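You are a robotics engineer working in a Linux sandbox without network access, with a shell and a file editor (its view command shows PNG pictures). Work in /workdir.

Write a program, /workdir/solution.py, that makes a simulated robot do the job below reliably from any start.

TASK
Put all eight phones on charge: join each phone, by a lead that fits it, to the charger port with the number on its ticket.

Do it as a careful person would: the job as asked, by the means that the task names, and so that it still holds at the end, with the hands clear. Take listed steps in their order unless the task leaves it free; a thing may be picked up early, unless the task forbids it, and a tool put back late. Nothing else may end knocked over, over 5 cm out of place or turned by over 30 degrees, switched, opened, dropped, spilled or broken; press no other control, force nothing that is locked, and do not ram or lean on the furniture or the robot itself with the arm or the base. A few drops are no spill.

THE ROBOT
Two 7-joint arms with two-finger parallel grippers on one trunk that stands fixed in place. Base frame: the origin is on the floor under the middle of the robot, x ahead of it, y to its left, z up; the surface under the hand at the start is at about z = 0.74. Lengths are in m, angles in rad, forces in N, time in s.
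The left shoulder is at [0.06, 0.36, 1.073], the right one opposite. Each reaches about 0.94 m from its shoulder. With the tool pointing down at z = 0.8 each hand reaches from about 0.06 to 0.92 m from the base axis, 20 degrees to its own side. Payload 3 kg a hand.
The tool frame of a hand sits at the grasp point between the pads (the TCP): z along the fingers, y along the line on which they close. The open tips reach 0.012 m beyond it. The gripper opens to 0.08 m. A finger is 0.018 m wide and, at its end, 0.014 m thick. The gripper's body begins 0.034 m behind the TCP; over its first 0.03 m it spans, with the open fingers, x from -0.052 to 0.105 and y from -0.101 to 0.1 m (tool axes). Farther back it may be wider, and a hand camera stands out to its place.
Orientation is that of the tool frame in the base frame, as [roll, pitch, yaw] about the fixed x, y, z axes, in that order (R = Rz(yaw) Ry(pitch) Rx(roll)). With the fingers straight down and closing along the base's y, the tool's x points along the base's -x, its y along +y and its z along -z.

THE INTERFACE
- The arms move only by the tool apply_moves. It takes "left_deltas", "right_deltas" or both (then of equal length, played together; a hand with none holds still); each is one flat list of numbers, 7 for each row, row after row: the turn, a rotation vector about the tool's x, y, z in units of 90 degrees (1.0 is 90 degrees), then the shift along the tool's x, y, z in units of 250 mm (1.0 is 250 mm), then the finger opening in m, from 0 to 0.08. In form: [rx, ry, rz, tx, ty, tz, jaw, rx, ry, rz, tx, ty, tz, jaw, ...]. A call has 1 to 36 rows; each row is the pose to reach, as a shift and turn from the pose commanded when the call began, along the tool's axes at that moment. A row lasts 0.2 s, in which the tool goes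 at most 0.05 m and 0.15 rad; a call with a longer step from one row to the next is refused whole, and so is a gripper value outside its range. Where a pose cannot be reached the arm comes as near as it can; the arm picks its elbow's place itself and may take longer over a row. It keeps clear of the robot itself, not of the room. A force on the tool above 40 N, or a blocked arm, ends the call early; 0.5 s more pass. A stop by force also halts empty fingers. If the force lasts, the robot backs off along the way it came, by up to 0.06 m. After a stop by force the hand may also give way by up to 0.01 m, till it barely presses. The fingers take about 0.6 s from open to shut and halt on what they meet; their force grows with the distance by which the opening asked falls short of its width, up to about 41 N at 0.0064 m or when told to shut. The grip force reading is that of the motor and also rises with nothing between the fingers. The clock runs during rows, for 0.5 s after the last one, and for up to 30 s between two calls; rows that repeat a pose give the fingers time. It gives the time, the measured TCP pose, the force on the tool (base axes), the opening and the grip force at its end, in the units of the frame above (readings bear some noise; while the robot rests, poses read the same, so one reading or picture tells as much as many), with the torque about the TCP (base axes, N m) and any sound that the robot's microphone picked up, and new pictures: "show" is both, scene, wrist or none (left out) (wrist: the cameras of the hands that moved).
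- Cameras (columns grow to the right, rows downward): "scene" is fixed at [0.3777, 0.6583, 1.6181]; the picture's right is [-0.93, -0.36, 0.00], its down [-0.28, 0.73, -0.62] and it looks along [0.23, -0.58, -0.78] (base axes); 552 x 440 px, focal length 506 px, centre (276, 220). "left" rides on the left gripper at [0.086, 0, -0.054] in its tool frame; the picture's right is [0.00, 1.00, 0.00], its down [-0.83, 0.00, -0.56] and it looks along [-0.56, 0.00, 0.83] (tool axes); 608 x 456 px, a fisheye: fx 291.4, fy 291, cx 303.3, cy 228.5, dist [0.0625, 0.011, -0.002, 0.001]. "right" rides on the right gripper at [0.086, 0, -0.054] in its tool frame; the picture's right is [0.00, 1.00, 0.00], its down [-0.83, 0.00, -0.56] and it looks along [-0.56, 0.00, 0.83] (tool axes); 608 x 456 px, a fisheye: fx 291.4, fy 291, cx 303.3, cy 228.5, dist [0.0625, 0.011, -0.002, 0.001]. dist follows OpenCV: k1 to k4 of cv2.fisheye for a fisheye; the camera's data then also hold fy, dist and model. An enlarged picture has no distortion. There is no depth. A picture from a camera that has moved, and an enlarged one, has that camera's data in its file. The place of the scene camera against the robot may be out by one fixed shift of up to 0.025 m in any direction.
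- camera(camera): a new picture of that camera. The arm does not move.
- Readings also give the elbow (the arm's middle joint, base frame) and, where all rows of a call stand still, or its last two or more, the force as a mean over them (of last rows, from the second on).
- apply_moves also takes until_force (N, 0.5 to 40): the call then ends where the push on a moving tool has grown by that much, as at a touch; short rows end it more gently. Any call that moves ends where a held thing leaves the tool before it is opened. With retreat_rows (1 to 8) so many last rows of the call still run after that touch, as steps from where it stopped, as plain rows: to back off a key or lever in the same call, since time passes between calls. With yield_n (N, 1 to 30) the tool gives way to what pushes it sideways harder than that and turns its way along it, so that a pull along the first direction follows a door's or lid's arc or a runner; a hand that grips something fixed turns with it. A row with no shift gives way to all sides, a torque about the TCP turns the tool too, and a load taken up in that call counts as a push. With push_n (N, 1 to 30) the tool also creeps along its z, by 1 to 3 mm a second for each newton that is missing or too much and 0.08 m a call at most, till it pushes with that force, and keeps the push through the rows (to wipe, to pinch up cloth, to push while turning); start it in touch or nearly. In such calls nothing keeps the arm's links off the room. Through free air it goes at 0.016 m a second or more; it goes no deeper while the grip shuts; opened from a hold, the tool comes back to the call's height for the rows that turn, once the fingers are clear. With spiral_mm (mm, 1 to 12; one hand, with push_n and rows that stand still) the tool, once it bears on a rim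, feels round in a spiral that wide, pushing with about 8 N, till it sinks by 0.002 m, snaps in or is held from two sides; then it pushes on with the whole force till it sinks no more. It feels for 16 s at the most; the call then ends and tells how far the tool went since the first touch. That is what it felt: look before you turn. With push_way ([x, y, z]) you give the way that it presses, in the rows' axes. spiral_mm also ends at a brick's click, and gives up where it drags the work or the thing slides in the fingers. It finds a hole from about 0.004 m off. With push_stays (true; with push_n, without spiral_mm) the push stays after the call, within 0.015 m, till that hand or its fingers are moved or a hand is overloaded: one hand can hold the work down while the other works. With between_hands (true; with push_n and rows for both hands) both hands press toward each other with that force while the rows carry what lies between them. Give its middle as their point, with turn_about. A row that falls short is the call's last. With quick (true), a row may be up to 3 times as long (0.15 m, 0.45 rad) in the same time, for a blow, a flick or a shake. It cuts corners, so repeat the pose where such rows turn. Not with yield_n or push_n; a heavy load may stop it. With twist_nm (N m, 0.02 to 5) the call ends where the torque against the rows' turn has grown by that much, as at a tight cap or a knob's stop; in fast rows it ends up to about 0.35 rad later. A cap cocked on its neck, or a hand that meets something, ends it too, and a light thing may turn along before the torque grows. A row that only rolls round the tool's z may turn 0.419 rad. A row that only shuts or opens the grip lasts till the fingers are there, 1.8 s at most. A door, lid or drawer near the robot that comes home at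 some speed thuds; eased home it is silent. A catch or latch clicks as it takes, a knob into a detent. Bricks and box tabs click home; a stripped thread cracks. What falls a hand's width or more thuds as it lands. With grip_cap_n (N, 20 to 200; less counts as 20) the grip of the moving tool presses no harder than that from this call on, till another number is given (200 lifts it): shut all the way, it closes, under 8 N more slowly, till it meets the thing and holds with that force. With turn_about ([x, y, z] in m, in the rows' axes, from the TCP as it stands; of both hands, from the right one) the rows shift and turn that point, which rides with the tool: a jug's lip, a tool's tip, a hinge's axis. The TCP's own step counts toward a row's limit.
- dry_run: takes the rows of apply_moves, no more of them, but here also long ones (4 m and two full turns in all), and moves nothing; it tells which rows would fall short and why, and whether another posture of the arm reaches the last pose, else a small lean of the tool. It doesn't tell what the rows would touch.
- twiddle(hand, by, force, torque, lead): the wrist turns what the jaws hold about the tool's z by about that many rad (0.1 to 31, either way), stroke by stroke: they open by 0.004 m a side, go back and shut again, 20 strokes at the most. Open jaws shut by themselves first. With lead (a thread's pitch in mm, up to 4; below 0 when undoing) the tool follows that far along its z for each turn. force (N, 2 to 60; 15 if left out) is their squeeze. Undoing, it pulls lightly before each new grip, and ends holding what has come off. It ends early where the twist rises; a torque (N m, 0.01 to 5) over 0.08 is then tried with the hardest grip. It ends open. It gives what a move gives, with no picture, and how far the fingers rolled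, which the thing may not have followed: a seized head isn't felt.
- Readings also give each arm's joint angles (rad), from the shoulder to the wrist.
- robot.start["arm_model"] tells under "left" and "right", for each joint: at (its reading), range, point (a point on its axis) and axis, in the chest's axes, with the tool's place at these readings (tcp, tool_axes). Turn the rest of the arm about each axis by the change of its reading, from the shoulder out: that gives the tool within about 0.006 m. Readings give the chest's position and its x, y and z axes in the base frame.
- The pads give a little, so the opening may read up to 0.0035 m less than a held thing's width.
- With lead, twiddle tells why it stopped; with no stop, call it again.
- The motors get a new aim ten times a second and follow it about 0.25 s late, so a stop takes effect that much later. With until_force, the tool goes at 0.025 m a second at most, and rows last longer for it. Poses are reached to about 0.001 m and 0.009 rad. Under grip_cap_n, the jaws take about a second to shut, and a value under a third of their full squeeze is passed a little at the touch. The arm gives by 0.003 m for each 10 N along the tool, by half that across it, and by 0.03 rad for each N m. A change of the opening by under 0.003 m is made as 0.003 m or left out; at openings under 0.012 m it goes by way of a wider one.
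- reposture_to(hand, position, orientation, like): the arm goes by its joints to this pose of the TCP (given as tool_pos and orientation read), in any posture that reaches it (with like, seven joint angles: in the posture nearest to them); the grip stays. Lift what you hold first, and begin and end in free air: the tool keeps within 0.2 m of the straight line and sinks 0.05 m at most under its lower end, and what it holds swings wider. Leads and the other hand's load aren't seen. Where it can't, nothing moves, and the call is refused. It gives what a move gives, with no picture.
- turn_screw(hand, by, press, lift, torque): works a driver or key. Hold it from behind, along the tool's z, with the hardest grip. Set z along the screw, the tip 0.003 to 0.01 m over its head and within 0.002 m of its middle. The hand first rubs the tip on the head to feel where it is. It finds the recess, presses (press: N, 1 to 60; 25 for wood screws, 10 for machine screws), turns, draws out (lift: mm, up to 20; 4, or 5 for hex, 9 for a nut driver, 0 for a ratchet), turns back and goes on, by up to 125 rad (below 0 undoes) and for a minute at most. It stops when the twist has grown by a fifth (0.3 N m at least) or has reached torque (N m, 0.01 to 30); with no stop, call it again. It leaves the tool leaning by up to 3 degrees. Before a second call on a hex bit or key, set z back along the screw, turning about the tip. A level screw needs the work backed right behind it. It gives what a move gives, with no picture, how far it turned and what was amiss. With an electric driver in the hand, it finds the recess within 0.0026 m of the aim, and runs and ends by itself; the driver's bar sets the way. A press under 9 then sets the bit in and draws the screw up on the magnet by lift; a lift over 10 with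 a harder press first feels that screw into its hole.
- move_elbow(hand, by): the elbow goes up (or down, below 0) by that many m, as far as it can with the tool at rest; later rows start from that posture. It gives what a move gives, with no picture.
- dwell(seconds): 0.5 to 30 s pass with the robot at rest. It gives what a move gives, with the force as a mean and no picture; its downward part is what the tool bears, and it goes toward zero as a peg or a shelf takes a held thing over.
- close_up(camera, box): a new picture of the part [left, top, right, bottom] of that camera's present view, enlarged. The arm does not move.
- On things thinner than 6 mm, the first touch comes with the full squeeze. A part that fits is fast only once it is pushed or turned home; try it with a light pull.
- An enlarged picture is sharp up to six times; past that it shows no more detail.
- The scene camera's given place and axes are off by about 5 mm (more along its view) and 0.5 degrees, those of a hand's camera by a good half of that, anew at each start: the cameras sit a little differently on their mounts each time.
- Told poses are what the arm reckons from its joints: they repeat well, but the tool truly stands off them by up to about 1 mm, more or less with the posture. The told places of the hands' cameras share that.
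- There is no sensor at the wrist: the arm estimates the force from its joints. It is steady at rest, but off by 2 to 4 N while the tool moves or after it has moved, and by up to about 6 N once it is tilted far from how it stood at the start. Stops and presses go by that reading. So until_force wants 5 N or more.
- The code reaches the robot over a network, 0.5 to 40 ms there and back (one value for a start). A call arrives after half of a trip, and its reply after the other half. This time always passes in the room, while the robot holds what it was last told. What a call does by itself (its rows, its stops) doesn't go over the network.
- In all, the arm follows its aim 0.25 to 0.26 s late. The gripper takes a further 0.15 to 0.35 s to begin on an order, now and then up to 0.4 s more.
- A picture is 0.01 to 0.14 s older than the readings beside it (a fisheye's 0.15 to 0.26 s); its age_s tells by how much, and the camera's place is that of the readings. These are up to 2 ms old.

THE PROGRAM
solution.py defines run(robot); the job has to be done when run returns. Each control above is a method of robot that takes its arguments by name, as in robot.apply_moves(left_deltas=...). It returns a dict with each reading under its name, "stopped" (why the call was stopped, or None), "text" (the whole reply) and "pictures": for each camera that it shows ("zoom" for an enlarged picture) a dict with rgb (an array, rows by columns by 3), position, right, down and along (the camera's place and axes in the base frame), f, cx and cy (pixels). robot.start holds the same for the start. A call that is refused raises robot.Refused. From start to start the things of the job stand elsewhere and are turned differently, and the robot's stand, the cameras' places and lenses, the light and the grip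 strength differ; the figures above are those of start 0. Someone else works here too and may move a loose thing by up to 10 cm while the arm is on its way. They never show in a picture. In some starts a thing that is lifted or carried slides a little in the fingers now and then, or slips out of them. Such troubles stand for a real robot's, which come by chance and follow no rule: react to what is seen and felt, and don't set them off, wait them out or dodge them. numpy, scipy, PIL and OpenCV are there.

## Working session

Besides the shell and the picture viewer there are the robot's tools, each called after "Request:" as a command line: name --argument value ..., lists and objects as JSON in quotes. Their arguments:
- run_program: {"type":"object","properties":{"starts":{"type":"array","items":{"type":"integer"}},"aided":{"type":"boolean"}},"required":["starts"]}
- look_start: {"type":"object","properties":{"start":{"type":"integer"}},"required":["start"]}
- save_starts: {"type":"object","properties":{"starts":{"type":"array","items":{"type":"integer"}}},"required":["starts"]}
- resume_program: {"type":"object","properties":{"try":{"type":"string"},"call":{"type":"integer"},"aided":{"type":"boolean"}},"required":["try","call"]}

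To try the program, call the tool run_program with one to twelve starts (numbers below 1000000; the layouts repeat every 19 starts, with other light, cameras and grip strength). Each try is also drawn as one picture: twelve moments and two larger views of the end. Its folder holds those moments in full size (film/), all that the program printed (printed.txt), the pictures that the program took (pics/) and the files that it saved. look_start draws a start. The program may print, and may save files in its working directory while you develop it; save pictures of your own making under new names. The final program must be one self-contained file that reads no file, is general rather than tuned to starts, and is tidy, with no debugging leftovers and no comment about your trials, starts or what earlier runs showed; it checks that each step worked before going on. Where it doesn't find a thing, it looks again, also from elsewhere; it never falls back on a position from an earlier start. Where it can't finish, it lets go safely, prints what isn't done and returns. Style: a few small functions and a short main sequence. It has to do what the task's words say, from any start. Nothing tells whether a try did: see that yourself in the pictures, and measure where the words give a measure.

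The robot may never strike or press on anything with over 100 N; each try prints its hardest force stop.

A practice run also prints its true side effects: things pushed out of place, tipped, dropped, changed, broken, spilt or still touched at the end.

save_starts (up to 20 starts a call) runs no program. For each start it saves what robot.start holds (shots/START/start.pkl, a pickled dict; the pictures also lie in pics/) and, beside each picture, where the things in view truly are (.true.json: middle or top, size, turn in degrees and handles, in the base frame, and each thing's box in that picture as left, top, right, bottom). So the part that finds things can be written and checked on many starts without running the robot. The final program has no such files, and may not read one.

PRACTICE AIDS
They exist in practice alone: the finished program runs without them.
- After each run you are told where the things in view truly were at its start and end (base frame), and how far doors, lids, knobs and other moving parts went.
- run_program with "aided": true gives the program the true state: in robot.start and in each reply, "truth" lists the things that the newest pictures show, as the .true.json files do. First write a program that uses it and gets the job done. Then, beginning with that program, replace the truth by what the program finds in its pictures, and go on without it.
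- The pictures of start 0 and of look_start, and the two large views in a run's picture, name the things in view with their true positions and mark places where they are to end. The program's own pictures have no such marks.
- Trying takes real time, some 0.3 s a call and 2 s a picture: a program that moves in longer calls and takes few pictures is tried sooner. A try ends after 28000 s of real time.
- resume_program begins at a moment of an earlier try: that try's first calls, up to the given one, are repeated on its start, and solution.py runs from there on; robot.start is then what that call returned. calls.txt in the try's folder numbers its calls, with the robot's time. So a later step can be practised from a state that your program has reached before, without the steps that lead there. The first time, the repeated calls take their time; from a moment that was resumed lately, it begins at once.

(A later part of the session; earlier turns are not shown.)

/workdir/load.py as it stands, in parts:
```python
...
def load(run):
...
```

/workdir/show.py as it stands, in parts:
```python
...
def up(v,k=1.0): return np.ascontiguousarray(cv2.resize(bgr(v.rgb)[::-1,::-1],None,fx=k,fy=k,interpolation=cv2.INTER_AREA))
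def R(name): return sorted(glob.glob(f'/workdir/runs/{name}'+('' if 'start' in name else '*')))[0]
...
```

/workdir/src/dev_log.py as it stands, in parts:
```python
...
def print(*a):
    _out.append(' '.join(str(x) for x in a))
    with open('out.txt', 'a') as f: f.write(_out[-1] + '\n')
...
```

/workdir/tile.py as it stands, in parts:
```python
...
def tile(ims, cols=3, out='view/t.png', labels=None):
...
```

```bash
cd /workdir; cat src/g_job.py src/dev_log.py src/dev_main.py lg.py dv.py show.py src/x_setup.py
```

```text
# ---------------------------------------------------------------- the job

STEPS = 36      # the most looks and moves spent on one side
EMPTY = {'A': 0.6, 'C': 0.3, 'round': 0.15}     # how plainly a port shows at least when no plug is in it


class Phone:
    """A phone, the ports for the two ends of its lead, and the plugs that sit in them."""

    def __init__(self, number, kind, port):
        self.number, self.kinds = int(number), ('A', kind)
        self.ports, self.plugs, self.misses = (CHARGER_PORTS[number - 1], port), [None, None], [0, 0]


def find_phones(arm, numbers):
    """The phones on this arm's side, in the order that keeps finished leads away from open ports."""
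    phones = []
    slots = [4, 0, 1, 5] if arm.side > 0 else [7, 3, 2, 6]
    arm.go(SLOTS[slots[0]] + [-0.05, 0, 0.15], tool_axes())
    for slot in slots:
        arm.go(SLOTS[slot] + [-0.05, 0, 0.06], tool_axes(), rest=2)
        view = arm.look(SLOTS[slot] + 0.006 * UP, 0.03)
        finds = {name: find_port(view, SLOTS[slot] + height * UP, name) for name, height in PORT_HEIGHTS.items()}
        name = 'C' if finds['C'][1] > max(finds['round'][1], 0.27) else 'round'
        note('phone', view, slot); print('phone', numbers[slot], name, finds[name][0], [round(float(f[1]), 2) for f in finds.values()])  # dev
        phones.append(Phone(numbers[slot], name, finds[name][0]))
    return phones


def check_ports(arm, phones):
    """Look at the ports that ought to hold a plug, and strike off the plugs of those that stand empty."""
    arm.jaw = 0.08
    arm.rise(0.18)
    arm.move(np.array([-0.02, arm.side * 0.08, 0.2]), tool_axes(0, 0.2), rest=2)
    for phone, end in product(phones, (0, 1)):
        view = arm.look(phone.ports[end], 0.025)
        seen, score = find_port(view, phone.ports[end], phone.kinds[end])
        note('check', view, phone.ports[end], phone.kinds[end], bool(phone.plugs[end])); print('check', phone.number, end, bool(phone.plugs[end]), round(score, 2), seen - phone.ports[end])  # dev
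        if score > EMPTY[phone.kinds[end]] and np.linalg.norm(seen - phone.ports[end]) < 0.0015:
            if phone.plugs[end]: print('STRUCK OFF', phone.number, end)  # dev
            phone.plugs[end] = None


def survey(arm, phones, former):
    """Look at the table and make out the leads on it."""
    scene, anchors = look_down(arm), []
    for phone in phones:
        for plug in filter(None, [] if all(phone.plugs) else phone.plugs):
            anchors.append(Plug(plug.kind, *scene.low + scene.cells(plug.port - [BODY, 0, 0]) * scene.step, 0))
            anchors[-1].phone, anchors[-1].port, anchors[-1].score = phone, plug.port, 20
    table = Table(arm, scene, anchors, former)
    note('over', arm.side, arm.views, table.plugs, table.leads, anchors, former)  # dev
    print('leads', round(arm.reply['time']), [(''.join('-' if not p else p.kind.name[0] + '!' * int(abs(p.roll) > 1) + '*' * bool(p.phone) for p in l.plugs), round(next(c for o in scene.offers for c, _, m in o if m is l) + 8 * sum(p.score for p in l.plugs if p))) for l in table.leads], len(table.plugs))  # dev
    return table


def tries_at(plug, tried):
    """How often a plug has been tried where it lies now."""
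    return sum(abs(flat(plug.pos) - place) < 0.012 for place in tried)


def choose(table, phones, tried):
    """The lead to work on, its end to plug in next, and the phone it is for: begun leads first, then those on top."""
    waiting, choices = [phone for phone in phones if not any(phone.plugs)], []
    for lead, burden in zip(table.leads, burdens(table.scene, table.leads)):
        anchor = next((plug for plug in lead.plugs if plug and plug.phone), None)
        fitting = [phone for phone in waiting if phone.kinds[1] == ('C', 'round')[lead.shade]]
        cost = 3 * burden + 1.5 * sum(tries_at(plug, tried) for plug in lead.plugs if plug)
        if anchor:
            choices.append((-9, lead, 1 - anchor.end, anchor.phone))
        elif fitting and all(lead.plugs):
            plug = lead.plugs[0]
            awkward = table.crowded(plug) or grip_yaw(table.arm, flat(plug.pos), plug.heading) is None
            choices.append((cost + awkward + 0.7 * waiting.index(fitting[0]), lead, 0, fitting[0]))
        elif fitting:
            choices.append((cost + 2.5, lead, lead.plugs.index(None), fitting[0]))
    print('choices', [round(float(c[0]), 1) for c in choices])  # dev
    if not choices:
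        raise Failed('no lead for the remaining phones is in sight')
    return min(choices, key=lambda choice: choice[0])[1:]


def advance(arm, helper, table, lead, end, phone, tried):
    """Plug in this end of a lead, or else lay it out so that this can be done; each try at one place takes another way."""
    plug, other = lead.plugs[end], lead.plugs[1 - end]
    if not end and plug and other and not other.phone and cramped(flat(other.pos)) and sum(map(cramped, tried)) < 3:
        pull = table.plan_pull(lead, 1)
        if pull:
            tried.append(flat(other.pos))
            print('way', 'pre', [], 0, other.pos, round(other.heading, 2))  # dev
            return drag(arm, pull)
    tries = tries_at(plug or other, tried)
    tried.append(flat((plug or other).pos))
    yaw = grip_yaw(arm, flat(plug.pos), plug.heading) if plug and on_table(plug.pos, 0.006) else None
    pull = table.plan_pull(lead, end) if plug and (yaw is None or tries or table.crowded(plug)) else None
    ways = (['grip'] * (yaw is not None) + ['pull'] * bool(pull))[::-1 if pull and table.crowded(plug) else 1]
    ways += ways + ['fetch']
    way = ways[tries % len(ways)]
    print('way', way, ways, tries, plug and plug.pos, plug and round(plug.heading, 2))  # dev
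    if way == 'pull':
        drag(arm, pull)
    elif way == 'fetch':
        fetch_back(arm, table, lead, 1 - end)
    elif plug_in(arm, helper, table, lead, end, phone, yaw):
        plug.phone, plug.port, phone.plugs[end] = phone, phone.ports[end], plug
        tried.clear()
        print('== in', phone.number, end, round(arm.reply['time']))  # dev


def charge_side(arm, helper, phones):
    """Connect these phones, looking at the table anew before each step."""
    leads, tried = [], []
    for _ in range(STEPS):
        try:
            table = survey(arm, phones, leads)
            leads = table.leads
            advance(arm, helper, table, *choose(table, phones, tried), tried)
        except Failed as failure:
            print(f'{failure}; looking again')
            give_up(arm)
        if arm.heard('pop') or all(all(phone.plugs) for phone in phones):
            check_ports(arm, phones)
        if all(all(phone.plugs) for phone in phones):
            break
        if _ > DEV_STEPS: break  # dev
    rackview(arm)  # dev


def run(robot):
    sounds = []
    arms = [Arm(robot, 'left', sounds), Arm(robot, 'right', sounds)]
    locate_rack(arms)
    numbers = calibrate(arms)
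    save_state(arms, numbers)  # dev
    for arm, helper in (arms, arms[::-1]):
        phones = find_phones(arm, numbers)
        charge_side(arm, helper, phones)
        park(arm)
        undone = [phone.number for phone in phones if not all(phone.plugs)]
        if undone:
            print(f'Not on charge: tickets {undone}')

# ================= development only
import pickle, json, time, copy
np.set_printoptions(precision=4, suppress=True, linewidth=170)
LOG = []; _snd = []
DEV_STEPS = 18
_zooms = [0]
_vinit = View.__init__
def _vi(self, picture, arm):
    _vinit(self, picture, arm); self.index = _zooms[0]; _zooms[0] += 1
View.__init__ = _vi
View.__getstate__ = lambda self: {k: v for k, v in self.__dict__.items() if k != 'rgb'}
def note(tag, *data):
    LOG.append((tag,) + tuple(copy.deepcopy(d) if isinstance(d, (list, Plug)) and not (isinstance(d, list) and d and isinstance(d[0], View)) else d for d in data))
    with open('out.txt', 'a') as f: f.write('#%d ' % (len(LOG) - 1) if tag in ('over', 'port') else '')
def dump():
    class P(pickle.Pickler):
        def persistent_id(self, o):
            if isinstance(o, View): return ('view', {k: v for k, v in o.__dict__.items() if k != 'rgb'})
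            if isinstance(o, Kind): return ('kind', KINDS.index(o))
            if isinstance(o, Lead): return ('lead', tuple(o))
            if isinstance(o, Phone): return ('phone', o.number)
            if type(o).__module__ == View.__module__ and hasattr(o, '__dict__') and not isinstance(o, type):
                return ('obj', type(o).__name__, {k: v for k, v in o.__dict__.items() if k not in ('robot', 'lens', 'reply')})
    with open('log.pkl', 'wb') as f: P(f).dump(LOG)
Kind.__deepcopy__ = lambda self, memo: self
_out = []
def print(*a):
    _out.append(' '.join(str(x) for x in a))
    with open('out.txt', 'a') as f: f.write(_out[-1] + '\n')
def save_state(arms, extra=None):
    pickle.dump(([(a.origin, a.frame, a.mount_error, a.mount_pos, a.mount_axes, {k: v for k, v in a.lens.items()}) for a in arms], extra), open('state.pkl', 'wb'))
def load_state(robot, run):
    st, extra = pickle.load(open('/workdir/runs/%s/state.pkl' % run, 'rb')); arms = []
    for name, (o, f, e, mp, ma, lens) in zip(('left', 'right'), st):
        a = Arm.__new__(Arm); a.robot, a.name, a.side = robot, name, 1 if name == 'left' else -1
        a.reply, a.lens, a.mount_error, a.mount_pos, a.mount_axes = robot.start, lens, e, mp, ma
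        a.sounds = _snd; a.posture = [0.056, -0.356, -0.014, 2.199, -0.005, 1.299, 0.044]; a.use_frame(o, f); a.jaw = round(a.width, 3); arms.append(a)
    return arms, extra
def rackview(arm):
    arm.rise(0.22)
    arm.move(np.array([0.12, arm.side * 0.1, 0.36]), tool_axes(0, -0.25), rest=2)
    note('rackview', arm.look([[x, arm.side * y, z] for x, z in ((-0.14, 0), (0.23, 0.14)) for y in (-0.06, 0.25)]))
_play = Arm.play
def _p(self, rows, **o):
    r = _play(self, rows, **o); _calls[0] += 1
    hs = [l for l in r['text'].splitlines() if l.startswith('heard') and 'snap' not in l]
    if hs or (r['stopped'] and not o): print('  !!', round(r['time'], 1), self.name, self.pos, r['stopped'], hs)
    return r
_calls = [0]
Arm.play = _p
_run = run
def run(robot):
    try: _run(robot)
    finally: dump()
import sys,re,glob
# compact log: one line per step
for r in sys.argv[1:]:
  for d in sorted(glob.glob(f'/workdir/runs/{r}'+('' if 'start' in r else '_*'))):
    print('#####',d.split('/')[-1]); line=''
    for l in open(d+'/out.txt'):
        l=l.strip(); m=re.match(r'(#\d+) leads (\d+) (\[.*\]) (\d+)',l)
        if m:
            print(line); line=f"{m[1]} t{m[2]} "+','.join(re.findall(r"'([^']*)'",m[3]))
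        elif l.startswith(('phone','choices','down','check')): 
            if l.startswith('down') and 'True' in l: line+=' dn'+re.findall(r'-?[\d.]+',l)[2]
        elif l.startswith('way'):
            m=re.search(r'\] \d+ \[ ?(\S+) +(\S+) .*\] (\S+)',l); line+=' '+l.split()[1].upper()+(f'({float(m[1]):.2f},{float(m[2]):.2f},{m[3]})' if m else '')
        elif l.startswith('close'):
            m=re.search(r'hd (\S+) yaw (\S+) roll (\S+) pitch (\S+) low (\S+) score (\S+)',l); sk=float(m[2])-float(m[1])
            line+=f' {l.split()[1][0]}'+(f' sk{sk:.1f}' if abs(sk)>.06 else '')+(f' r{m[3]}' if abs(float(m[3]))>.06 else '')+(f' p{m[4]}' if abs(float(m[4]))>.06 else '')+(f' low{m[5]}' if abs(float(m[5]))>1.3 else '')+(f' s{m[6]}' if float(m[6])<.6 else '')
        elif l.startswith('width'): line+=' w'+l.split()[1]
        elif ' port ' in l and l.startswith('#'): line+=' '+l.split()[0]
        elif l.startswith('push'):
            if 'snap' not in l: line+=' NOSNAP'+re.findall(r'\[([^\]]*)\]',l)[0].split()[0]
        elif l.startswith('drag'):
            v=[complex(a.replace(' ','')) for a in re.findall(r'-?[\d.]+ *[+-][\d.]+ *j',l)]; line+=f' c{v[0].real:.0f} {v[1].real:.2f},{v[1].imag:.2f}>{v[3].real:.2f},{v[3].imag:.2f}'
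        elif l.startswith('cable'): line+=' cw'+str(round(float(l.split()[2])*1e3,1))
        elif l.startswith('== in'): line+=' IN'+''.join(l.split()[2:4])
        elif l.startswith('helper width'): line+=' hw'+l.split()[2]
        elif l.startswith('helper'): line+=' H'+('!'+l[7:l.index(']')+1] if 'True' in l else '')
        elif l.startswith('turned'): pass
        elif l.startswith('regripped'): line+=' rw'+l.split()[1]
        elif l.startswith('put'): line+=' put'
        else: line+=' | '+l.replace('; looking again','').replace('the fingers did not close on','no grip on')[:110]
    print(line)
from show import *
# dv.py run:idx,idx ... -> tiles
ims=[];lab=[]
k=float(sys.argv[1]); cols=int(sys.argv[2])
for a in sys.argv[3:]:
    r,ix=a.split(':'); L=load(R(r))
    for n in map(int,ix.split(',')):
        e=L[n]
        if e[0]=='over':
            d=next((x for x in L[n+1:n+3] if x[0] in ('drag','over')),None); d=d if d and d[0]=='drag' else None
            ims.append(draw(omap(e),e[3],[getattr(l,'path',l) for l in e[4]]+([S.spot(np.array([d[1],d[3]]))] if d else []),scale=0.6*k,marks=[S.spot(d[1])] if d else []))
        else: ims.append(up(e[1],k))
        lab.append(f'{r[-2:]}:{n}')
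tile(ims,cols,labels=lab)
from dplugs import *
import sys
S.note=lambda *a:None
def omap(e,step=0.0005):
    ys=np.sort(e[1]*np.array([0.1 if len(e)<7 else -0.03,0.57])); return S.Map(e[2],[-0.21,ys[0]],[0.3,ys[1]])
def up(v,k=1.0): return np.ascontiguousarray(cv2.resize(bgr(v.rgb)[::-1,::-1],None,fx=k,fy=k,interpolation=cv2.INTER_AREA))
def R(name): return sorted(glob.glob(f'/workdir/runs/{name}'+('' if 'start' in name else '*')))[0]
if __name__=='__main__':
    L=load(R(sys.argv[1])); tags=sys.argv[2].split(','); ims=[]; lab=[]
    k=float(sys.argv[4]) if len(sys.argv)>4 else 0.7
    lo,hi=(map(int,sys.argv[5].split(':')) if len(sys.argv)>5 else (0,9999))
    for n,e in enumerate(L):
        if e[0] not in tags or not lo<=n<hi: continue
        if e[0]=='over':
            d=next((x for x in L[n+1:n+3] if x[0] in ('drag','over')),None); d=d if d and d[0]=='drag' else None
            ims.append(draw(omap(e),e[3],[getattr(l,'path',l) for l in e[4]]+([S.spot(np.array([d[1],d[3]]))] if d else []),scale=0.6*k,marks=[S.spot(d[1])] if d else []))
        else: ims.append(up(e[1],k))
        lab.append(n)
    tile(ims,int(sys.argv[3]),labels=lab)

def setup(robot, run, side, done):
    arms, numbers = load_state(robot, run); arm = arms[side < 0]
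    slots = [4, 0, 1, 5] if arm.side > 0 else [7, 3, 2, 6]
    phones = [Phone(numbers[s], 'round' if numbers[s] in (2, 6) else 'C', SLOTS[s] + UP * (0.0077 if numbers[s] in (2, 6) else 0.0053)) for s in slots]
    for ph in phones:
        for e in range(done.get(ph.number, 0)):
            p = Plug(KINDS[2 * (ph.kinds[1] == 'round') + e], 0, 0, 0); p.phone, p.port, ph.plugs[e] = ph, ph.ports[e], p
    return arms, arm, phones
```

```bash
cd /workdir; python lg.py 026; ls runs/026_start0 | head -20; nproc
```

```text
##### 026_start0

#4 t58 AC,AC,AC,Ar PRE(0.06,0.29,-0.25) c2 -0.01,0.30>-0.08,0.30 cw1.2
#6 t82 AC,AC,AC,Ar PRE(0.14,0.26,0.27) c4 -0.02,0.21>-0.10,0.46 cw1.7
#8 t111 AC,AC,AC,Ar GRIP(0.25,0.38,-0.32) A w15.1 #10 IN40
#12 t149 AC,AC,A*C,Ar GRIP(0.18,0.34,1.09) C w11.0 #14 IN41
#16 t187 AC,AC,Ar PULL(0.09,0.31,-0.56) c4 0.05,0.34>-0.04,0.28 cw0.0 | no grip on the cable alone
#18 t208 AC,AC,Ar GRIP(0.09,0.31,-0.56) A dn7.7 | a finger came down on something
#20 t228 AC,AC,Ar PULL(0.09,0.31,-0.56) c3 0.05,0.34>-0.04,0.28 cw1.2
#22 t252 AC,AC,Ar GRIP(0.02,0.27,-0.23) A w15.1 #24 IN30
#26 t288 AC,A*C,Ar GRIP(0.05,0.31,1.24) C r-0.24 w11.6 H hw7.0 rw11.0 #30 IN31
#32 t353 AC,Ar GRIP(0.15,0.42,-0.08) A s0.51 w15.1 #34 IN20
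#36 t386 AC,A*r GRIP(0.08,0.37,1.42) r p-0.11 s0.36 w8.4 #38 NOSNAP8.2 NOSNAP8.1 | the round plug did not snap in put
#40 t433 AC,A*r PULL(0.10,0.35,1.27) c1 0.08,0.32>0.02,0.28 cw2.3
#42 t456 AC,A*r GRIP(0.05,0.30,1.15) r r-0.62 s0.36 w11.6 #44 IN21
#46 t493 AC GRIP(0.09,0.34,-0.51) A w15.1 #48 IN10
#50 t526 A*C! GRIP(0.08,0.34,1.36) C r-1.55 low-1.5 w6.1 H hw6.1 rw11.0 #54 IN11
#69 t612 AC,AC,AC,Ar GRIP(0.24,-0.44,-0.21) A w15.1 #71 IN50
#73 t650 AC,AC,A*C,Ar PULL(0.14,-0.37,-1.34) c22 0.13,-0.33>0.08,-0.34 cw2.9
#75 t680 AC,AC,A*C,Ar GRIP(0.10,-0.36,-1.2) C w10.7 #77 IN51
#79 t718 AC,AC,Ar PRE(0.16,-0.29,-0.3) c20 -0.01,-0.21>-0.10,-0.46 cw2.0
#81 t747 AC,AC,Ar GRIP(0.04,-0.24,1.0) A p-0.07 low1.9 w15.1 #83 IN80
#85 t782 AC,A*C,Ar GRIP(0.07,-0.35,-0.91) C w10.7 #87 IN81
#89 t817 AC,Ar GRIP(0.18,-0.36,0.15) A w15.1 #91 IN70
#93 t852 A*C,Ar GRIP(0.12,-0.36,-0.87) C w11.3 #95 IN71
#97 t886 Ar PRE(0.05,-0.26,-0.21) c5 -0.06,-0.24>-0.10,-0.32 cw1.7
#99 t907 Ar GRIP(0.08,-0.26,0.07) A sk0.1 s0.55 w15.1 #101 IN60
#103 t940 A*r GRIP(0.07,-0.31,-1.26) r s0.42 w8.4 #105 IN61
##### 026_start19

#4 t57 AC,AC,AC,Ar PRE(0.06,0.29,-0.24) c2 -0.01,0.30>-0.08,0.30 cw1.8
#6 t80 AC,AC,AC,Ar PRE(0.00,0.27,-0.38) c2 -0.06,0.30>-0.10,0.32 cw1.5
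#8 t104 AC,AC,AC,Ar PRE(0.14,0.26,0.27) c4 -0.03,0.21>-0.10,0.46 cw2.0
#10 t132 AC,AC,AC,Ar GRIP(0.25,0.38,-0.32) A w15.0 #12 IN40
#14 t170 AC,AC,A*C,Ar GRIP(0.18,0.34,1.1) C w11.2 #16 IN41
#18 t207 AC,AC,Ar PULL(0.09,0.31,-0.53) c21 0.05,0.33>-0.04,0.28 cw0.0 | no grip on the cable alone
#20 t226 AC,AC,Ar GRIP(0.09,0.31,-0.52) A dn5.5 | a finger came down on something
#22 t247 AC,AC,Ar PULL(0.09,0.31,-0.52) c17 0.04,0.34>-0.04,0.26 cw0.0 | no grip on the cable alone
#24 t266 AC,AC,Ar GRIP(0.09,0.31,-0.52) A dn7.7 | a finger came down on something
#26 t286 AC,AC,Ar PULL(0.08,0.34,-0.55) c17 -0.10,0.41>-0.10,0.18 cw4.0 | no grip on the cable alone
#28 t311 AC,AC,Ar FETCH(0.09,0.31,-0.52) | fetch back 1 False cw2.0 put
#29 t344 AC,AC,Ar PULL(0.17,0.39,0.78) c11 0.14,0.36>0.06,0.38 cw0.0 | no grip on the cable alone
#31 t365 A-,AC,AC,A-,A-,A-,Ar FETCH | fetch back 0 False | a cable offers no place to grip it
#32 t377 A-,A-,A-,A-,AC,AC,A-,Ar FETCH | fetch back 0 False | a cable offers no place to grip it
#33 t391 A-,A-,A-,A-,A-,AC,AC,Ar FETCH | fetch back 0 False | a cable offers no place to grip it
#34 t404 A-,A-,A-,A-,AC,AC,A-,Ar FETCH | fetch back 0 False | a cable offers no place to grip it
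#35 t418 A-,A-,A-,A-,AC,AC,A-,Ar FETCH | fetch back 0 False | a cable offers no place to grip it
#36 t432 A-,AC,A-,A-,AC,-r GRIP(0.08,0.34,-0.53) A r-0.08 p-0.11 s0.55 dn7.9 | a finger came down on something
#38 t455 AC,AC,Ar PULL(0.18,0.39,-1.44) c2 0.09,0.45>-0.02,0.36 cw2.0
#40 t478 A-,AC,A!-,Ar FETCH | fetch back 0 False | a cable offers no place to grip it | !! 493.4 left [-0.1042  0.4759  0.3583] None ['heard: thud'] | Not on charge: tickets [3, 1, 2]
#46 t510 AC,AC,AC,Ar GRIP(0.24,-0.44,-0.21) A w15.0 #48 IN50
#50 t547 AC,AC,A*C,Ar PULL(0.14,-0.37,-1.35) c22 0.12,-0.32>0.08,-0.32 cw1.8
#52 t572 AC,AC,A*C,Ar GRIP(0.09,-0.33,-1.33) C r0.11 p-0.16 low1.8 w11.0 #54 IN51
#56 t609 AC,AC,Ar PRE(0.16,-0.29,-0.31) c11 0.10,-0.28>0.00,-0.40 cw1.8
#58 t635 AC,AC,Ar PULL(0.23,-0.28,-0.17) c8 0.07,-0.25>-0.08,-0.44 cw2.5
#60 t660 AC,AC,Ar GRIP(0.02,-0.31,0.98) A p-0.15 w15.2 #62 IN80
#64 t696 AC,A*C,Ar GRIP(0.04,-0.36,-0.53) C dn2.9 w11.0 #66 IN81
#68 t730 AC,Ar PRE(0.02,-0.28,0.3) c2 -0.08,-0.30>-0.10,-0.24 cw2.0
#70 t752 AC,Ar GRIP(-0.04,-0.40,-0.82) A s0.52 w15.2 #72 IN60
#74 t787 AC,A*r GRIP(0.06,-0.31,-1.33) r r-1.51 s0.38 dn2.9 w8.8 #76 IN61
#78 t823 AC GRIP(0.21,-0.35,-0.11) A w15.0 #80 IN70
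#82 t856 A*C GRIP(0.15,-0.35,-0.96) C w11.0 #84 IN71
##### 026_start2

#4 t58 AC,AC,AC,Ar GRIP(0.15,0.45,-0.25) A s0.52 w15.0 #6 IN20
#8 t94 AC,AC,AC,A*r GRIP(0.09,0.39,1.44) r s0.35 dn2. w8.8 #10 IN21
#12 t133 AC,AC,AC GRIP(0.19,0.40,0.2) A w15.0 #14 IN40
#16 t170 AC,AC,A*C GRIP(0.13,0.37,1.09) C w11.2 #18 IN41
#20 t205 AC,A-,A- PRE(0.07,0.19,0.32) c27 -0.02,0.24>-0.04,0.46 cw2.7
#22 t238 A-,A- FETCH | fetch back 0 False cw1.7 put
#23 t267 AC,A- GRIP(0.09,0.36,-0.91) A r-0.07 p-0.20 w15.0 #25 IN30
#27 t300 AC,A*- FETCH | fetch back 0 True | unplug [0.3 0.2 0.3] 0.0153 | !! 312.8 left [0.187  0.0476 0.144 ] None ['heard: pop'] put
#29 t335 AC,A- GRIP(0.07,0.35,-0.51) A p-0.16 w15.0 #31 IN30
#33 t369 AC,A*- FETCH | fetch back 0 True | unplug [0.2 0.4 0.4] 0.015 | !! 382.4 left [0.1866 0.0478 0.1441] None ['heard: pop'] put
#35 t402 AC,A- PULL(0.06,0.35,-0.52) c2 -0.04,0.39>-0.06,0.28 | the left hand did not get to [-0.04   0.391  0.06 ]: out of reach
#37 t418 AC,A- FETCH | fetch back 0 False cw1.4 put
#38 t448 AC,AC PULL(0.07,0.29,-0.02) c4 0.00,0.29>-0.04,0.28 cw1.7
#40 t473 AC,AC GRIP(0.02,0.27,-0.14) A p0.14 w15.0 H hw7.5 rw15.0 #44 IN30
#46 t535 AC,A*C PULL(0.09,0.32,0.9) c1 0.07,0.28>-0.02,0.30 cw1.4
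#48 t557 AC,A*C GRIP(0.02,0.29,1.17) | the left hand did not get to [-0.053  0.326  0.06 ]: out of reach
#49 t576 AC,A*C PULL(0.02,0.29,1.16) c1 -0.01,0.22>-0.04,0.20 cw1.7
#51 t599 AC,A*C GRIP(0.00,0.27,0.78) C r-0.59 w12.2 H hw6.1 rw11.2 #55 IN31
#57 t667 AC GRIP(0.07,0.35,-0.41) A r-0.07 p-0.14 w15.0 #59 IN10
#61 t701 A*C! GRIP(0.08,0.36,1.49) C r-1.57 w6.1 H hw6.1 rw11.2 #65 IN11
#80 t790 AC,AC,AC,Ar PULL(0.18,-0.27,0.13) c10 -0.02,-0.28>-0.06,-0.42 cw1.7
#82 t822 AC,AC,AC,Ar GRIP(0.09,-0.29,0.8) A dn2.4 w15.0 #84 IN50
#86 t861 AC,AC,A*C,Ar GRIP(0.07,-0.31,-0.8) C r0.23 w10.9 #88 IN51
#90 t897 AC,AC,Ar GRIP(0.17,-0.41,-0.29) A w15.0 #92 NOSNAP1.4 NOSNAP5. | the A plug did not snap in put
#94 t944 AC,AC,Ar GRIP(-0.04,-0.26,0.1) A w15.0 #96 IN80
#98 t982 AC,A*C,Ar GRIP(0.03,-0.37,-0.95) | the right hand did not get to [-0.038 -0.418  0.06 ]: out of reach
#99 t1002 AC,A*C,Ar PULL(0.03,-0.37,-0.96) c2 -0.02,-0.27>-0.02,-0.24 cw2.0
#101 t1026 AC,A*C,Ar GRIP(0.01,-0.38,-1.46) C w11.2 #103 IN81
#105 t1064 AC,Ar PRE(0.12,-0.24,-0.09) c7 -0.01,-0.23>-0.08,-0.46 cw1.7
#107 t1094 AC,Ar GRIP(0.04,-0.29,0.76) A s0.55 w15.0 #109 IN60
#111 t1129 AC,A*r GRIP(0.02,-0.33,-0.88) r s0.36 w8.8 #113 IN61
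#115 t1169 AC PULL(0.25,-0.28,0.17) c1 0.16,-0.30>0.12,-0.44 cw1.7
#117 t1190 AC GRIP(0.20,-0.36,0.89) A w15.0 #119 IN70
#121 t1223 A*C GRIP(0.16,-0.33,-0.83) C w11.2 #123 IN71
##### 026_start3

#4 t58 AC,AC,AC,Ar GRIP(0.09,0.36,-0.22) A dn-0.5 w15.0 #6 IN40
#8 t94 AC,AC,A*C,Ar GRIP(0.07,0.32,1.26) C p-0.09 dn1.2 w11.2 #10 IN41
#12 t131 AC,AC,Ar PRE(0.05,0.29,-0.38) c3 -0.09,0.30>-0.10,0.42 cw1.8
#14 t157 AC,AC,Ar GRIP(0.10,0.31,-0.73) A w15.0 #16 IN30
#18 t192 AC,A*C!,Ar GRIP(0.08,0.25,0.55) C sk0.7 r1.54 p-0.20 s0.53 w6.1 put
#20 t219 AC,A*C!,Ar GRIP(0.08,0.33,1.53) C r-1.57 p-0.22 w6.1 H hw6.1 rw11.0 #24 IN31
#26 t287 AC,Ar GRIP(0.20,0.45,-0.36) A s0.53 w15.0 #28 IN20
#30 t320 AC,A*r GRIP(0.20,0.32,0.85) r s0.39 w8.6 #32 NOSNAP7.4 NOSNAP7.4 | the round plug did not snap in put | !! 362.3 left [0.0488 0.3502 0.1805] None ['heard: thud']
#34 t366 AC,A*r GRIP(0.07,0.34,1.41) r r1.55 s0.37 w8.6 #36 NOSNAP6.3 NOSNAP7. | the round plug did not snap in put
#38 t413 AC,A*r PULL(0.06,0.34,1.07) c1 0.04,0.30>0.02,0.28 cw1.9
#40 t436 AC,A*r GRIP(0.03,0.33,1.16) r r-1.50 p-0.12 s0.38 dn-0.4 w8.6 #42 NOSNAP6.4 NOSNAP7.1 | the round plug did not snap in put
#44 t483 AC,A*r PULL(0.07,0.34,0.97) c1 0.05,0.30>0.04,0.28 cw1.9
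#46 t505 AC,A*r GRIP(0.07,0.34,1.14) r r1.57 s0.42 w8.6 #48 NOSNAP6.5 NOSNAP6.9 | the round plug did not snap in put
#50 t551 AC,A*r PULL(0.07,0.33,0.99) c1 0.04,0.30>0.02,0.28 cw2.1
#52 t573 AC,A*r PULL(0.03,0.33,1.49) c1 0.02,0.29>0.04,0.26 cw2.1
#54 t596 AC,A*r GRIP(0.06,0.29,0.74) r r0.75 p-0.36 s0.31 w11.7 #56 IN21
#58 t632 AC PRE(0.10,0.21,-0.05) c6 0.00,0.22>-0.08,0.38 cw1.9
#60 t655 AC GRIP(0.09,0.28,-0.72) A w15.0 #62 IN10
#64 t688 A*C GRIP(-0.02,0.24,-3.0) C sk0.3 r0.44 w12.3 H hw6.1 rw11.0 #68 IN11
#83 t772 AC,AC,AC,Ar GRIP(0.25,-0.37,0.67) A sk-0.2 w15.2 #85 IN50
#87 t808 AC,AC,A*C,Ar GRIP(0.19,-0.32,-1.0) C p-0.08 w11.0 #89 IN51
#91 t843 AC,AC,Ar PRE(0.21,-0.27,0.51) c6 0.17,-0.30>0.16,-0.38 cw1.8
#93 t867 AC,AC,Ar PULL(0.26,-0.21,0.47) c3 0.05,-0.28>0.00,-0.46 cw1.6
#95 t890 AC,AC,Ar GRIP(0.14,-0.29,0.91) A p-0.10 w15.0 #97 IN80
#99 t924 AC,A*C,Ar GRIP(0.15,-0.37,-0.22) C r0.14 dn4.1 w10.9 #101 IN81
#103 t958 AC,Ar PRE(0.06,-0.26,-0.47) c5 0.02,-0.24>-0.06,-0.26 cw1.8
#105 t980 AC,Ar PRE(0.00,-0.28,-0.51) c5 -0.06,-0.24>-0.08,-0.20 cw1.8
#107 t1002 AC,Ar GRIP(0.13,-0.26,-0.44) A sk2.4 w15.2 put
#109 t1054 AC,A-,-r GRIP(0.13,-0.34,-0.38) A w15.2 #111 IN70
#113 t1086 A*C,A-,-r GRIP(0.14,-0.35,-1.06) C w11.2 #115 IN71
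#117 t1119 A-,-r FETCH | fetch back 0 False cw1.9 put
#118 t1149 A!r GRIP(0.10,-0.35,-0.08) A r1.57 s0.54 w7.8 H hw7.7 rw15.4 #122 IN60
#124 t1211 A*r FETCH(0.17,-0.26,-0.38) | fetch back 0 True | unplug [ 0.1 -0.1  0.4] 0.015 | !! 1222.5 right [ 0.1873 -0.0481  0.1446] None ['heard: pop'] put
#126 t1242 Ar GRIP(0.06,-0.31,0.76) A r-0.37 s0.46 w16.5 H hw7.7 rw15.2 #130 IN60
#132 t1302 A*r GRIP(0.15,-0.31,-0.76) r r0.61 s0.33 w12.0 | again 11.8 #134 IN61
##### 026_start5

#4 t60 AC,AC,AC,Ar GRIP(0.10,0.37,-0.37) A w15.2 #6 IN40
#8 t96 AC,AC,A*C,Ar GRIP(0.07,0.34,1.46) C low2.8 w11.4 #10 IN41
#12 t133 AC,AC,Ar PRE(0.20,0.23,0.4) c3 0.03,0.29>-0.10,0.46 cw2.3 | the left hand did not get to [0.11  0.335 0.39 ]: out of reach | the left hand did not get to [0.11  0.335 0.39 ]: out of reach | the left hand did not get to [0.11  0.335 0.39 ]: out of reach | the left hand did not get to [0.11  0.335 0.39 ]: out of reach | the left hand did not get to [0.11  0.335 0.39 ]: out of reach | the left hand did not get to [0.11  0.335 0.39 ]: out of reach | the left hand did not get to [0.11  0.335 0.39 ]: out of reach | the left hand did not get to [0.11  0.335 0.39 ]: out of reach | the left hand did not get to [0.11  0.335 0.39 ]: out of reach | the left hand did not get to [0.11  0.335 0.39 ]: out of reach | the left hand did not get to [0.11  0.335 0.39 ]: out of reach | the left hand did not get to [0.11  0.335 0.39 ]: out of reach | the left hand did not get to [0.11  0.335 0.39 ]: out of reach | the left hand did not get to [0.11  0.335 0.39 ]: out of reach | the left hand did not get to [0.11  0.335 0.39 ]: out of reach | the left hand did not get to [0.11  0.335 0.39 ]: out of reach | the left hand did not get to [0.11  0.335 0.39 ]: out of reach | Not on charge: tickets [3, 1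, 2]
#19 t257 AC,AC,AC,Ar GRIP(0.12,-0.42,-0.35) A w15.2 #21 IN50
#23 t293 AC,AC,A*C,Ar GRIP(0.07,-0.35,-1.55) C w11.0 #25 IN51
#27 t330 AC,AC,Ar GRIP(0.21,-0.30,-0.09) A w15.2 #29 IN80
#31 t364 AC,A*C,Ar GRIP(0.15,-0.33,-0.72) C w11.0 #33 IN81
#35 t399 AC,Ar PRE(0.17,-0.26,-0.35) c24 0.06,-0.23>-0.04,-0.38 cw0.0 | no grip on the cable alone
#37 t418 AC,Ar PRE(0.17,-0.26,-0.35) c25 0.06,-0.23>-0.04,-0.38 cw0.0 | no grip on the cable alone
#39 t437 AC,Ar PRE(0.01,-0.23,-0.35) c7 -0.05,-0.21>-0.10,-0.28 cw2.3
#41 t467 AC,Ar GRIP(0.06,-0.22,0.03) A sk0.7 s0.56 dn14.2 | a finger came down on something
#43 t491 AC,Ar PULL(0.06,-0.22,0.08) c1 -0.02,-0.23>-0.04,-0.32 cw0.0 | no grip on the cable alone
#45 t511 AC,Ar FETCH(0.24,-0.25,-0.34) | fetch back 1 False cw2.3 | !! 528.7 right [ 0.15   -0.3898  0.4205] None ['heard: pop'] put
#54 t546 A!C!,A!C,Ar GRIP(0.06,-0.40,0.56) A r1.55 w8.0 | the left hand did not get to [0.041 0.018 0.334]: out of reach put
#56 t591 A-,A-,A!C!,Ar GRIP(0.14,-0.26,0.71) A sk0.4 r-0.64 p0.37 low-4.0 s0.07 | the plug is no longer where it was seen
#58 t613 A!C!,Ar GRIP(0.09,-0.32,0.82) A r-1.28 low-3.8 s0.49 w6.5 | !! 637.6 left [-0.0993  0.4594  0.056 ] None ['heard: thud'] | the left hand did not get to [0.04  0.018 0.335]: out of reach put
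#60 t656 Ar GRIP(0.06,-0.23,-0.07) A sk0.5 s0.53 w15.2 #62 NOSNAP3.3 NOSNAP3.3 | the A plug did not snap in put
#64 t700 A!C!,Ar PULL(0.19,-0.19,-0.09) c12 0.03,-0.22>-0.10,-0.46 cw3.0 | !! 717.2 right [ 0.0104 -0.2796  0.0392] stopped in row 6 (right hand): the force on the tool passed its limit | the right hand did not get to [-0.1   -0.46   0.025]: stopped in row 6 (right hand): the force on the tool pas put | !! 722.3 right [ 0.0667 -0.3649  0.0289] None ['heard: pop']
#74 t735 AC PULL(0.18,-0.21,0.94) c1 0.16,-0.27>0.16,-0.34 cw2.3
#76 t758 AC GRIP(0.18,-0.27,0.48) A sk0.6 w15.6 put
#78 t786 AC! GRIP(0.05,-0.31,0.1) A w15.2 #80 IN70
#82 t820 A*C! GRIP(0.11,-0.39,-0.15) C r1.57 dn1.4 w6.8 | the left hand did not get to [0.041 0.02  0.334]: out of reach put
#84 t866 A*C! GRIP(0.08,-0.36,-0.15) C r-1.51 w6.5 | the left hand did not get to [0.041 0.018 0.334]: out of reach put | Not on charge: tickets [6, 7]
##### 026_start7

#4 t63 AC,AC,AC,Ar GRIP(0.15,0.37,-0.25) A w14.9 #6 IN40
#8 t99 AC,AC,A*C,Ar GRIP(0.10,0.33,0.66) C dn3.1 w10.7 #10 IN41
#12 t137 AC,AC,Ar GRIP(0.16,0.38,1.05) A p-0.07 s0.51 w15.1 #14 IN20
#16 t172 AC,AC,A*r GRIP(0.14,0.32,1.25) r r1.56 p-0.20 s0.29 w8.6 #18 NOSNAP21.3 NOSNAP21. | the round plug did not snap in put | !! 217.7 left [0.0504 0.3599 0.1801] None ['heard: thud']
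#20 t221 AC,AC,A*r GRIP(0.05,0.33,1.15) r r1.55 s0.41 w8.4 #22 NOSNAP11.3 NOSNAP11.2 | the round plug did not snap in put
#24 t270 AC,AC,A*r PULL(0.04,0.33,1.11) c11 0.06,0.23>-0.04,0.20 cw2.3
#26 t294 AC,AC,A*r GRIP(-0.03,0.28,0.71) r sk0.2 r0.07 p-0.08 s0.09 | the plug is no longer where it was seen
#28 t312 AC,AC,A*r PULL(-0.03,0.28,0.7) c1 -0.06,0.23>-0.10,0.18 cw0.0 | no grip on the cable alone
#30 t333 AC,AC,A*r GRIP(-0.03,0.28,0.77) r r0.79 s0.32 dn2. w11.1 #32 NOSNAP20.7 NOSNAP21.5 | the round plug did not snap in put
#34 t383 AC,AC,A*r GRIP(0.04,0.33,0.95) r r0.09 s0.36 w8.6 #36 NOSNAP11.5 NOSNAP11.5 | the round plug did not snap in put
#38 t431 AC,AC,A*r GRIP(0.05,0.35,1.24) r r-0.64 s0.37 w11.8 #40 NOSNAP10.7 NOSNAP10.7 | the round plug did not snap in put
#42 t483 AC,AC,A*r PULL(0.05,0.34,1.26) c4 0.05,0.22>-0.04,0.20 cw1.7
#44 t508 AC,AC,A*r GRIP(0.01,0.28,0.82) r p-0.16 s0.27 dn4.6 w8.6 #46 NOSNAP21.1 NOSNAP21. | the round plug did not snap in put
#48 t557 AC,AC,A*r GRIP(0.05,0.35,1.07) r r0.80 p-0.08 s0.33 w11.3 #50 NOSNAP11.5 NOSNAP11.4 | the round plug did not snap in put
#52 t606 AC,AC,A*r PULL(0.06,0.34,0.98) c3 0.03,0.22>-0.02,0.20 cw1.5
#54 t630 AC,AC,A*r GRIP(0.03,0.31,0.72) r sk-0.2 r0.08 low5.4 s0.11 | the plug is no longer where it was seen
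#56 t648 AC,AC,A*r PULL(0.03,0.31,0.73) c5 -0.02,0.23>-0.06,0.18 cw0.0 | no grip on the cable alone | !! 668.7 left [0.1106 0.3344 0.3901] None ['heard: thud']
#58 t669 AC,AC,A*r GRIP(-0.00,0.30,0.97) r sk-0.1 r-0.13 p0.14 s0.14 | the plug is no longer where it was seen
#60 t687 AC,AC,A*r PULL(-0.00,0.30,0.94) c2 -0.04,0.24>-0.10,0.18 cw0.0 | no grip on the cable alone | !! 707.9 left [0.1098 0.3348 0.3906] None ['heard: thud']
#62 t709 AC,AC,A*r GRIP(0.01,0.37,2.66) r sk-3.1 r0.64 s0.30 w11.8 put | Not on charge: tickets [3, 1, 2]
#69 t757 AC,AC,AC,Ar GRIP(0.08,-0.42,-0.2) A w14.9 #71 IN50
#73 t794 AC,AC,A*C,Ar GRIP(0.04,-0.38,-1.73) C p-0.10 low2.2 w10.9 #75 IN51
#77 t833 AC,AC,Ar GRIP(0.15,-0.34,0.15) A w15.1 #79 IN80
#81 t867 AC,A*C,Ar GRIP(0.10,-0.37,-1.09) C r0.08 w11.1 #83 IN81
#85 t903 AC,Ar PRE(0.07,-0.27,-0.24) c5 0.03,-0.26>-0.06,-0.26 cw1.5
#87 t925 AC,Ar PRE(0.00,-0.29,-0.54) c5 -0.04,-0.26>-0.06,-0.24 cw1.7
#89 t948 AC,Ar PULL(0.14,-0.25,-0.21) c7 -0.08,-0.12>-0.10,-0.46 cw1.5
#91 t975 AC,Ar GRIP(0.07,-0.29,0.73) A s0.52 dn2.9 w14.7 #93 IN60
#95 t1009 AC,A*r GRIP(0.05,-0.33,-0.86) r r0.17 s0.36 w8.6 #97 IN61
#99 t1046 AC PULL(0.20,-0.25,0.47) c3 0.02,-0.36>-0.10,-0.46 cw1.5
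#101 t1068 AC GRIP(0.07,-0.34,0.64) A w14.9 #103 IN70
#105 t1102 A*C GRIP(0.06,-0.37,-1.4) C w10.9 #107 IN71
calls.txt
film
film.png
log.pkl
out.txt
pics
printed.txt
solution.py
state.pkl
2
```

```bash
cd /workdir; cat runs/026_start0/printed.txt | head -30; python - <<'E'
from show import *
ims=[];lab=[]
for r in ('026_start0','026_start2','026_start3'):
    L=load(R(r))
    for n,e in enumerate(L):
        if e[0]=='rackview': ims.append(up(e[1],0.8)); lab.append(f'{r[-2:]}:{n}')
tile(ims,2,labels=lab)
print([i.shape for i in ims])
E
```

```text
[(486, 486, 3), (486, 486, 3), (486, 486, 3), (486, 486, 3), (486, 486, 3), (486, 486, 3)]
```

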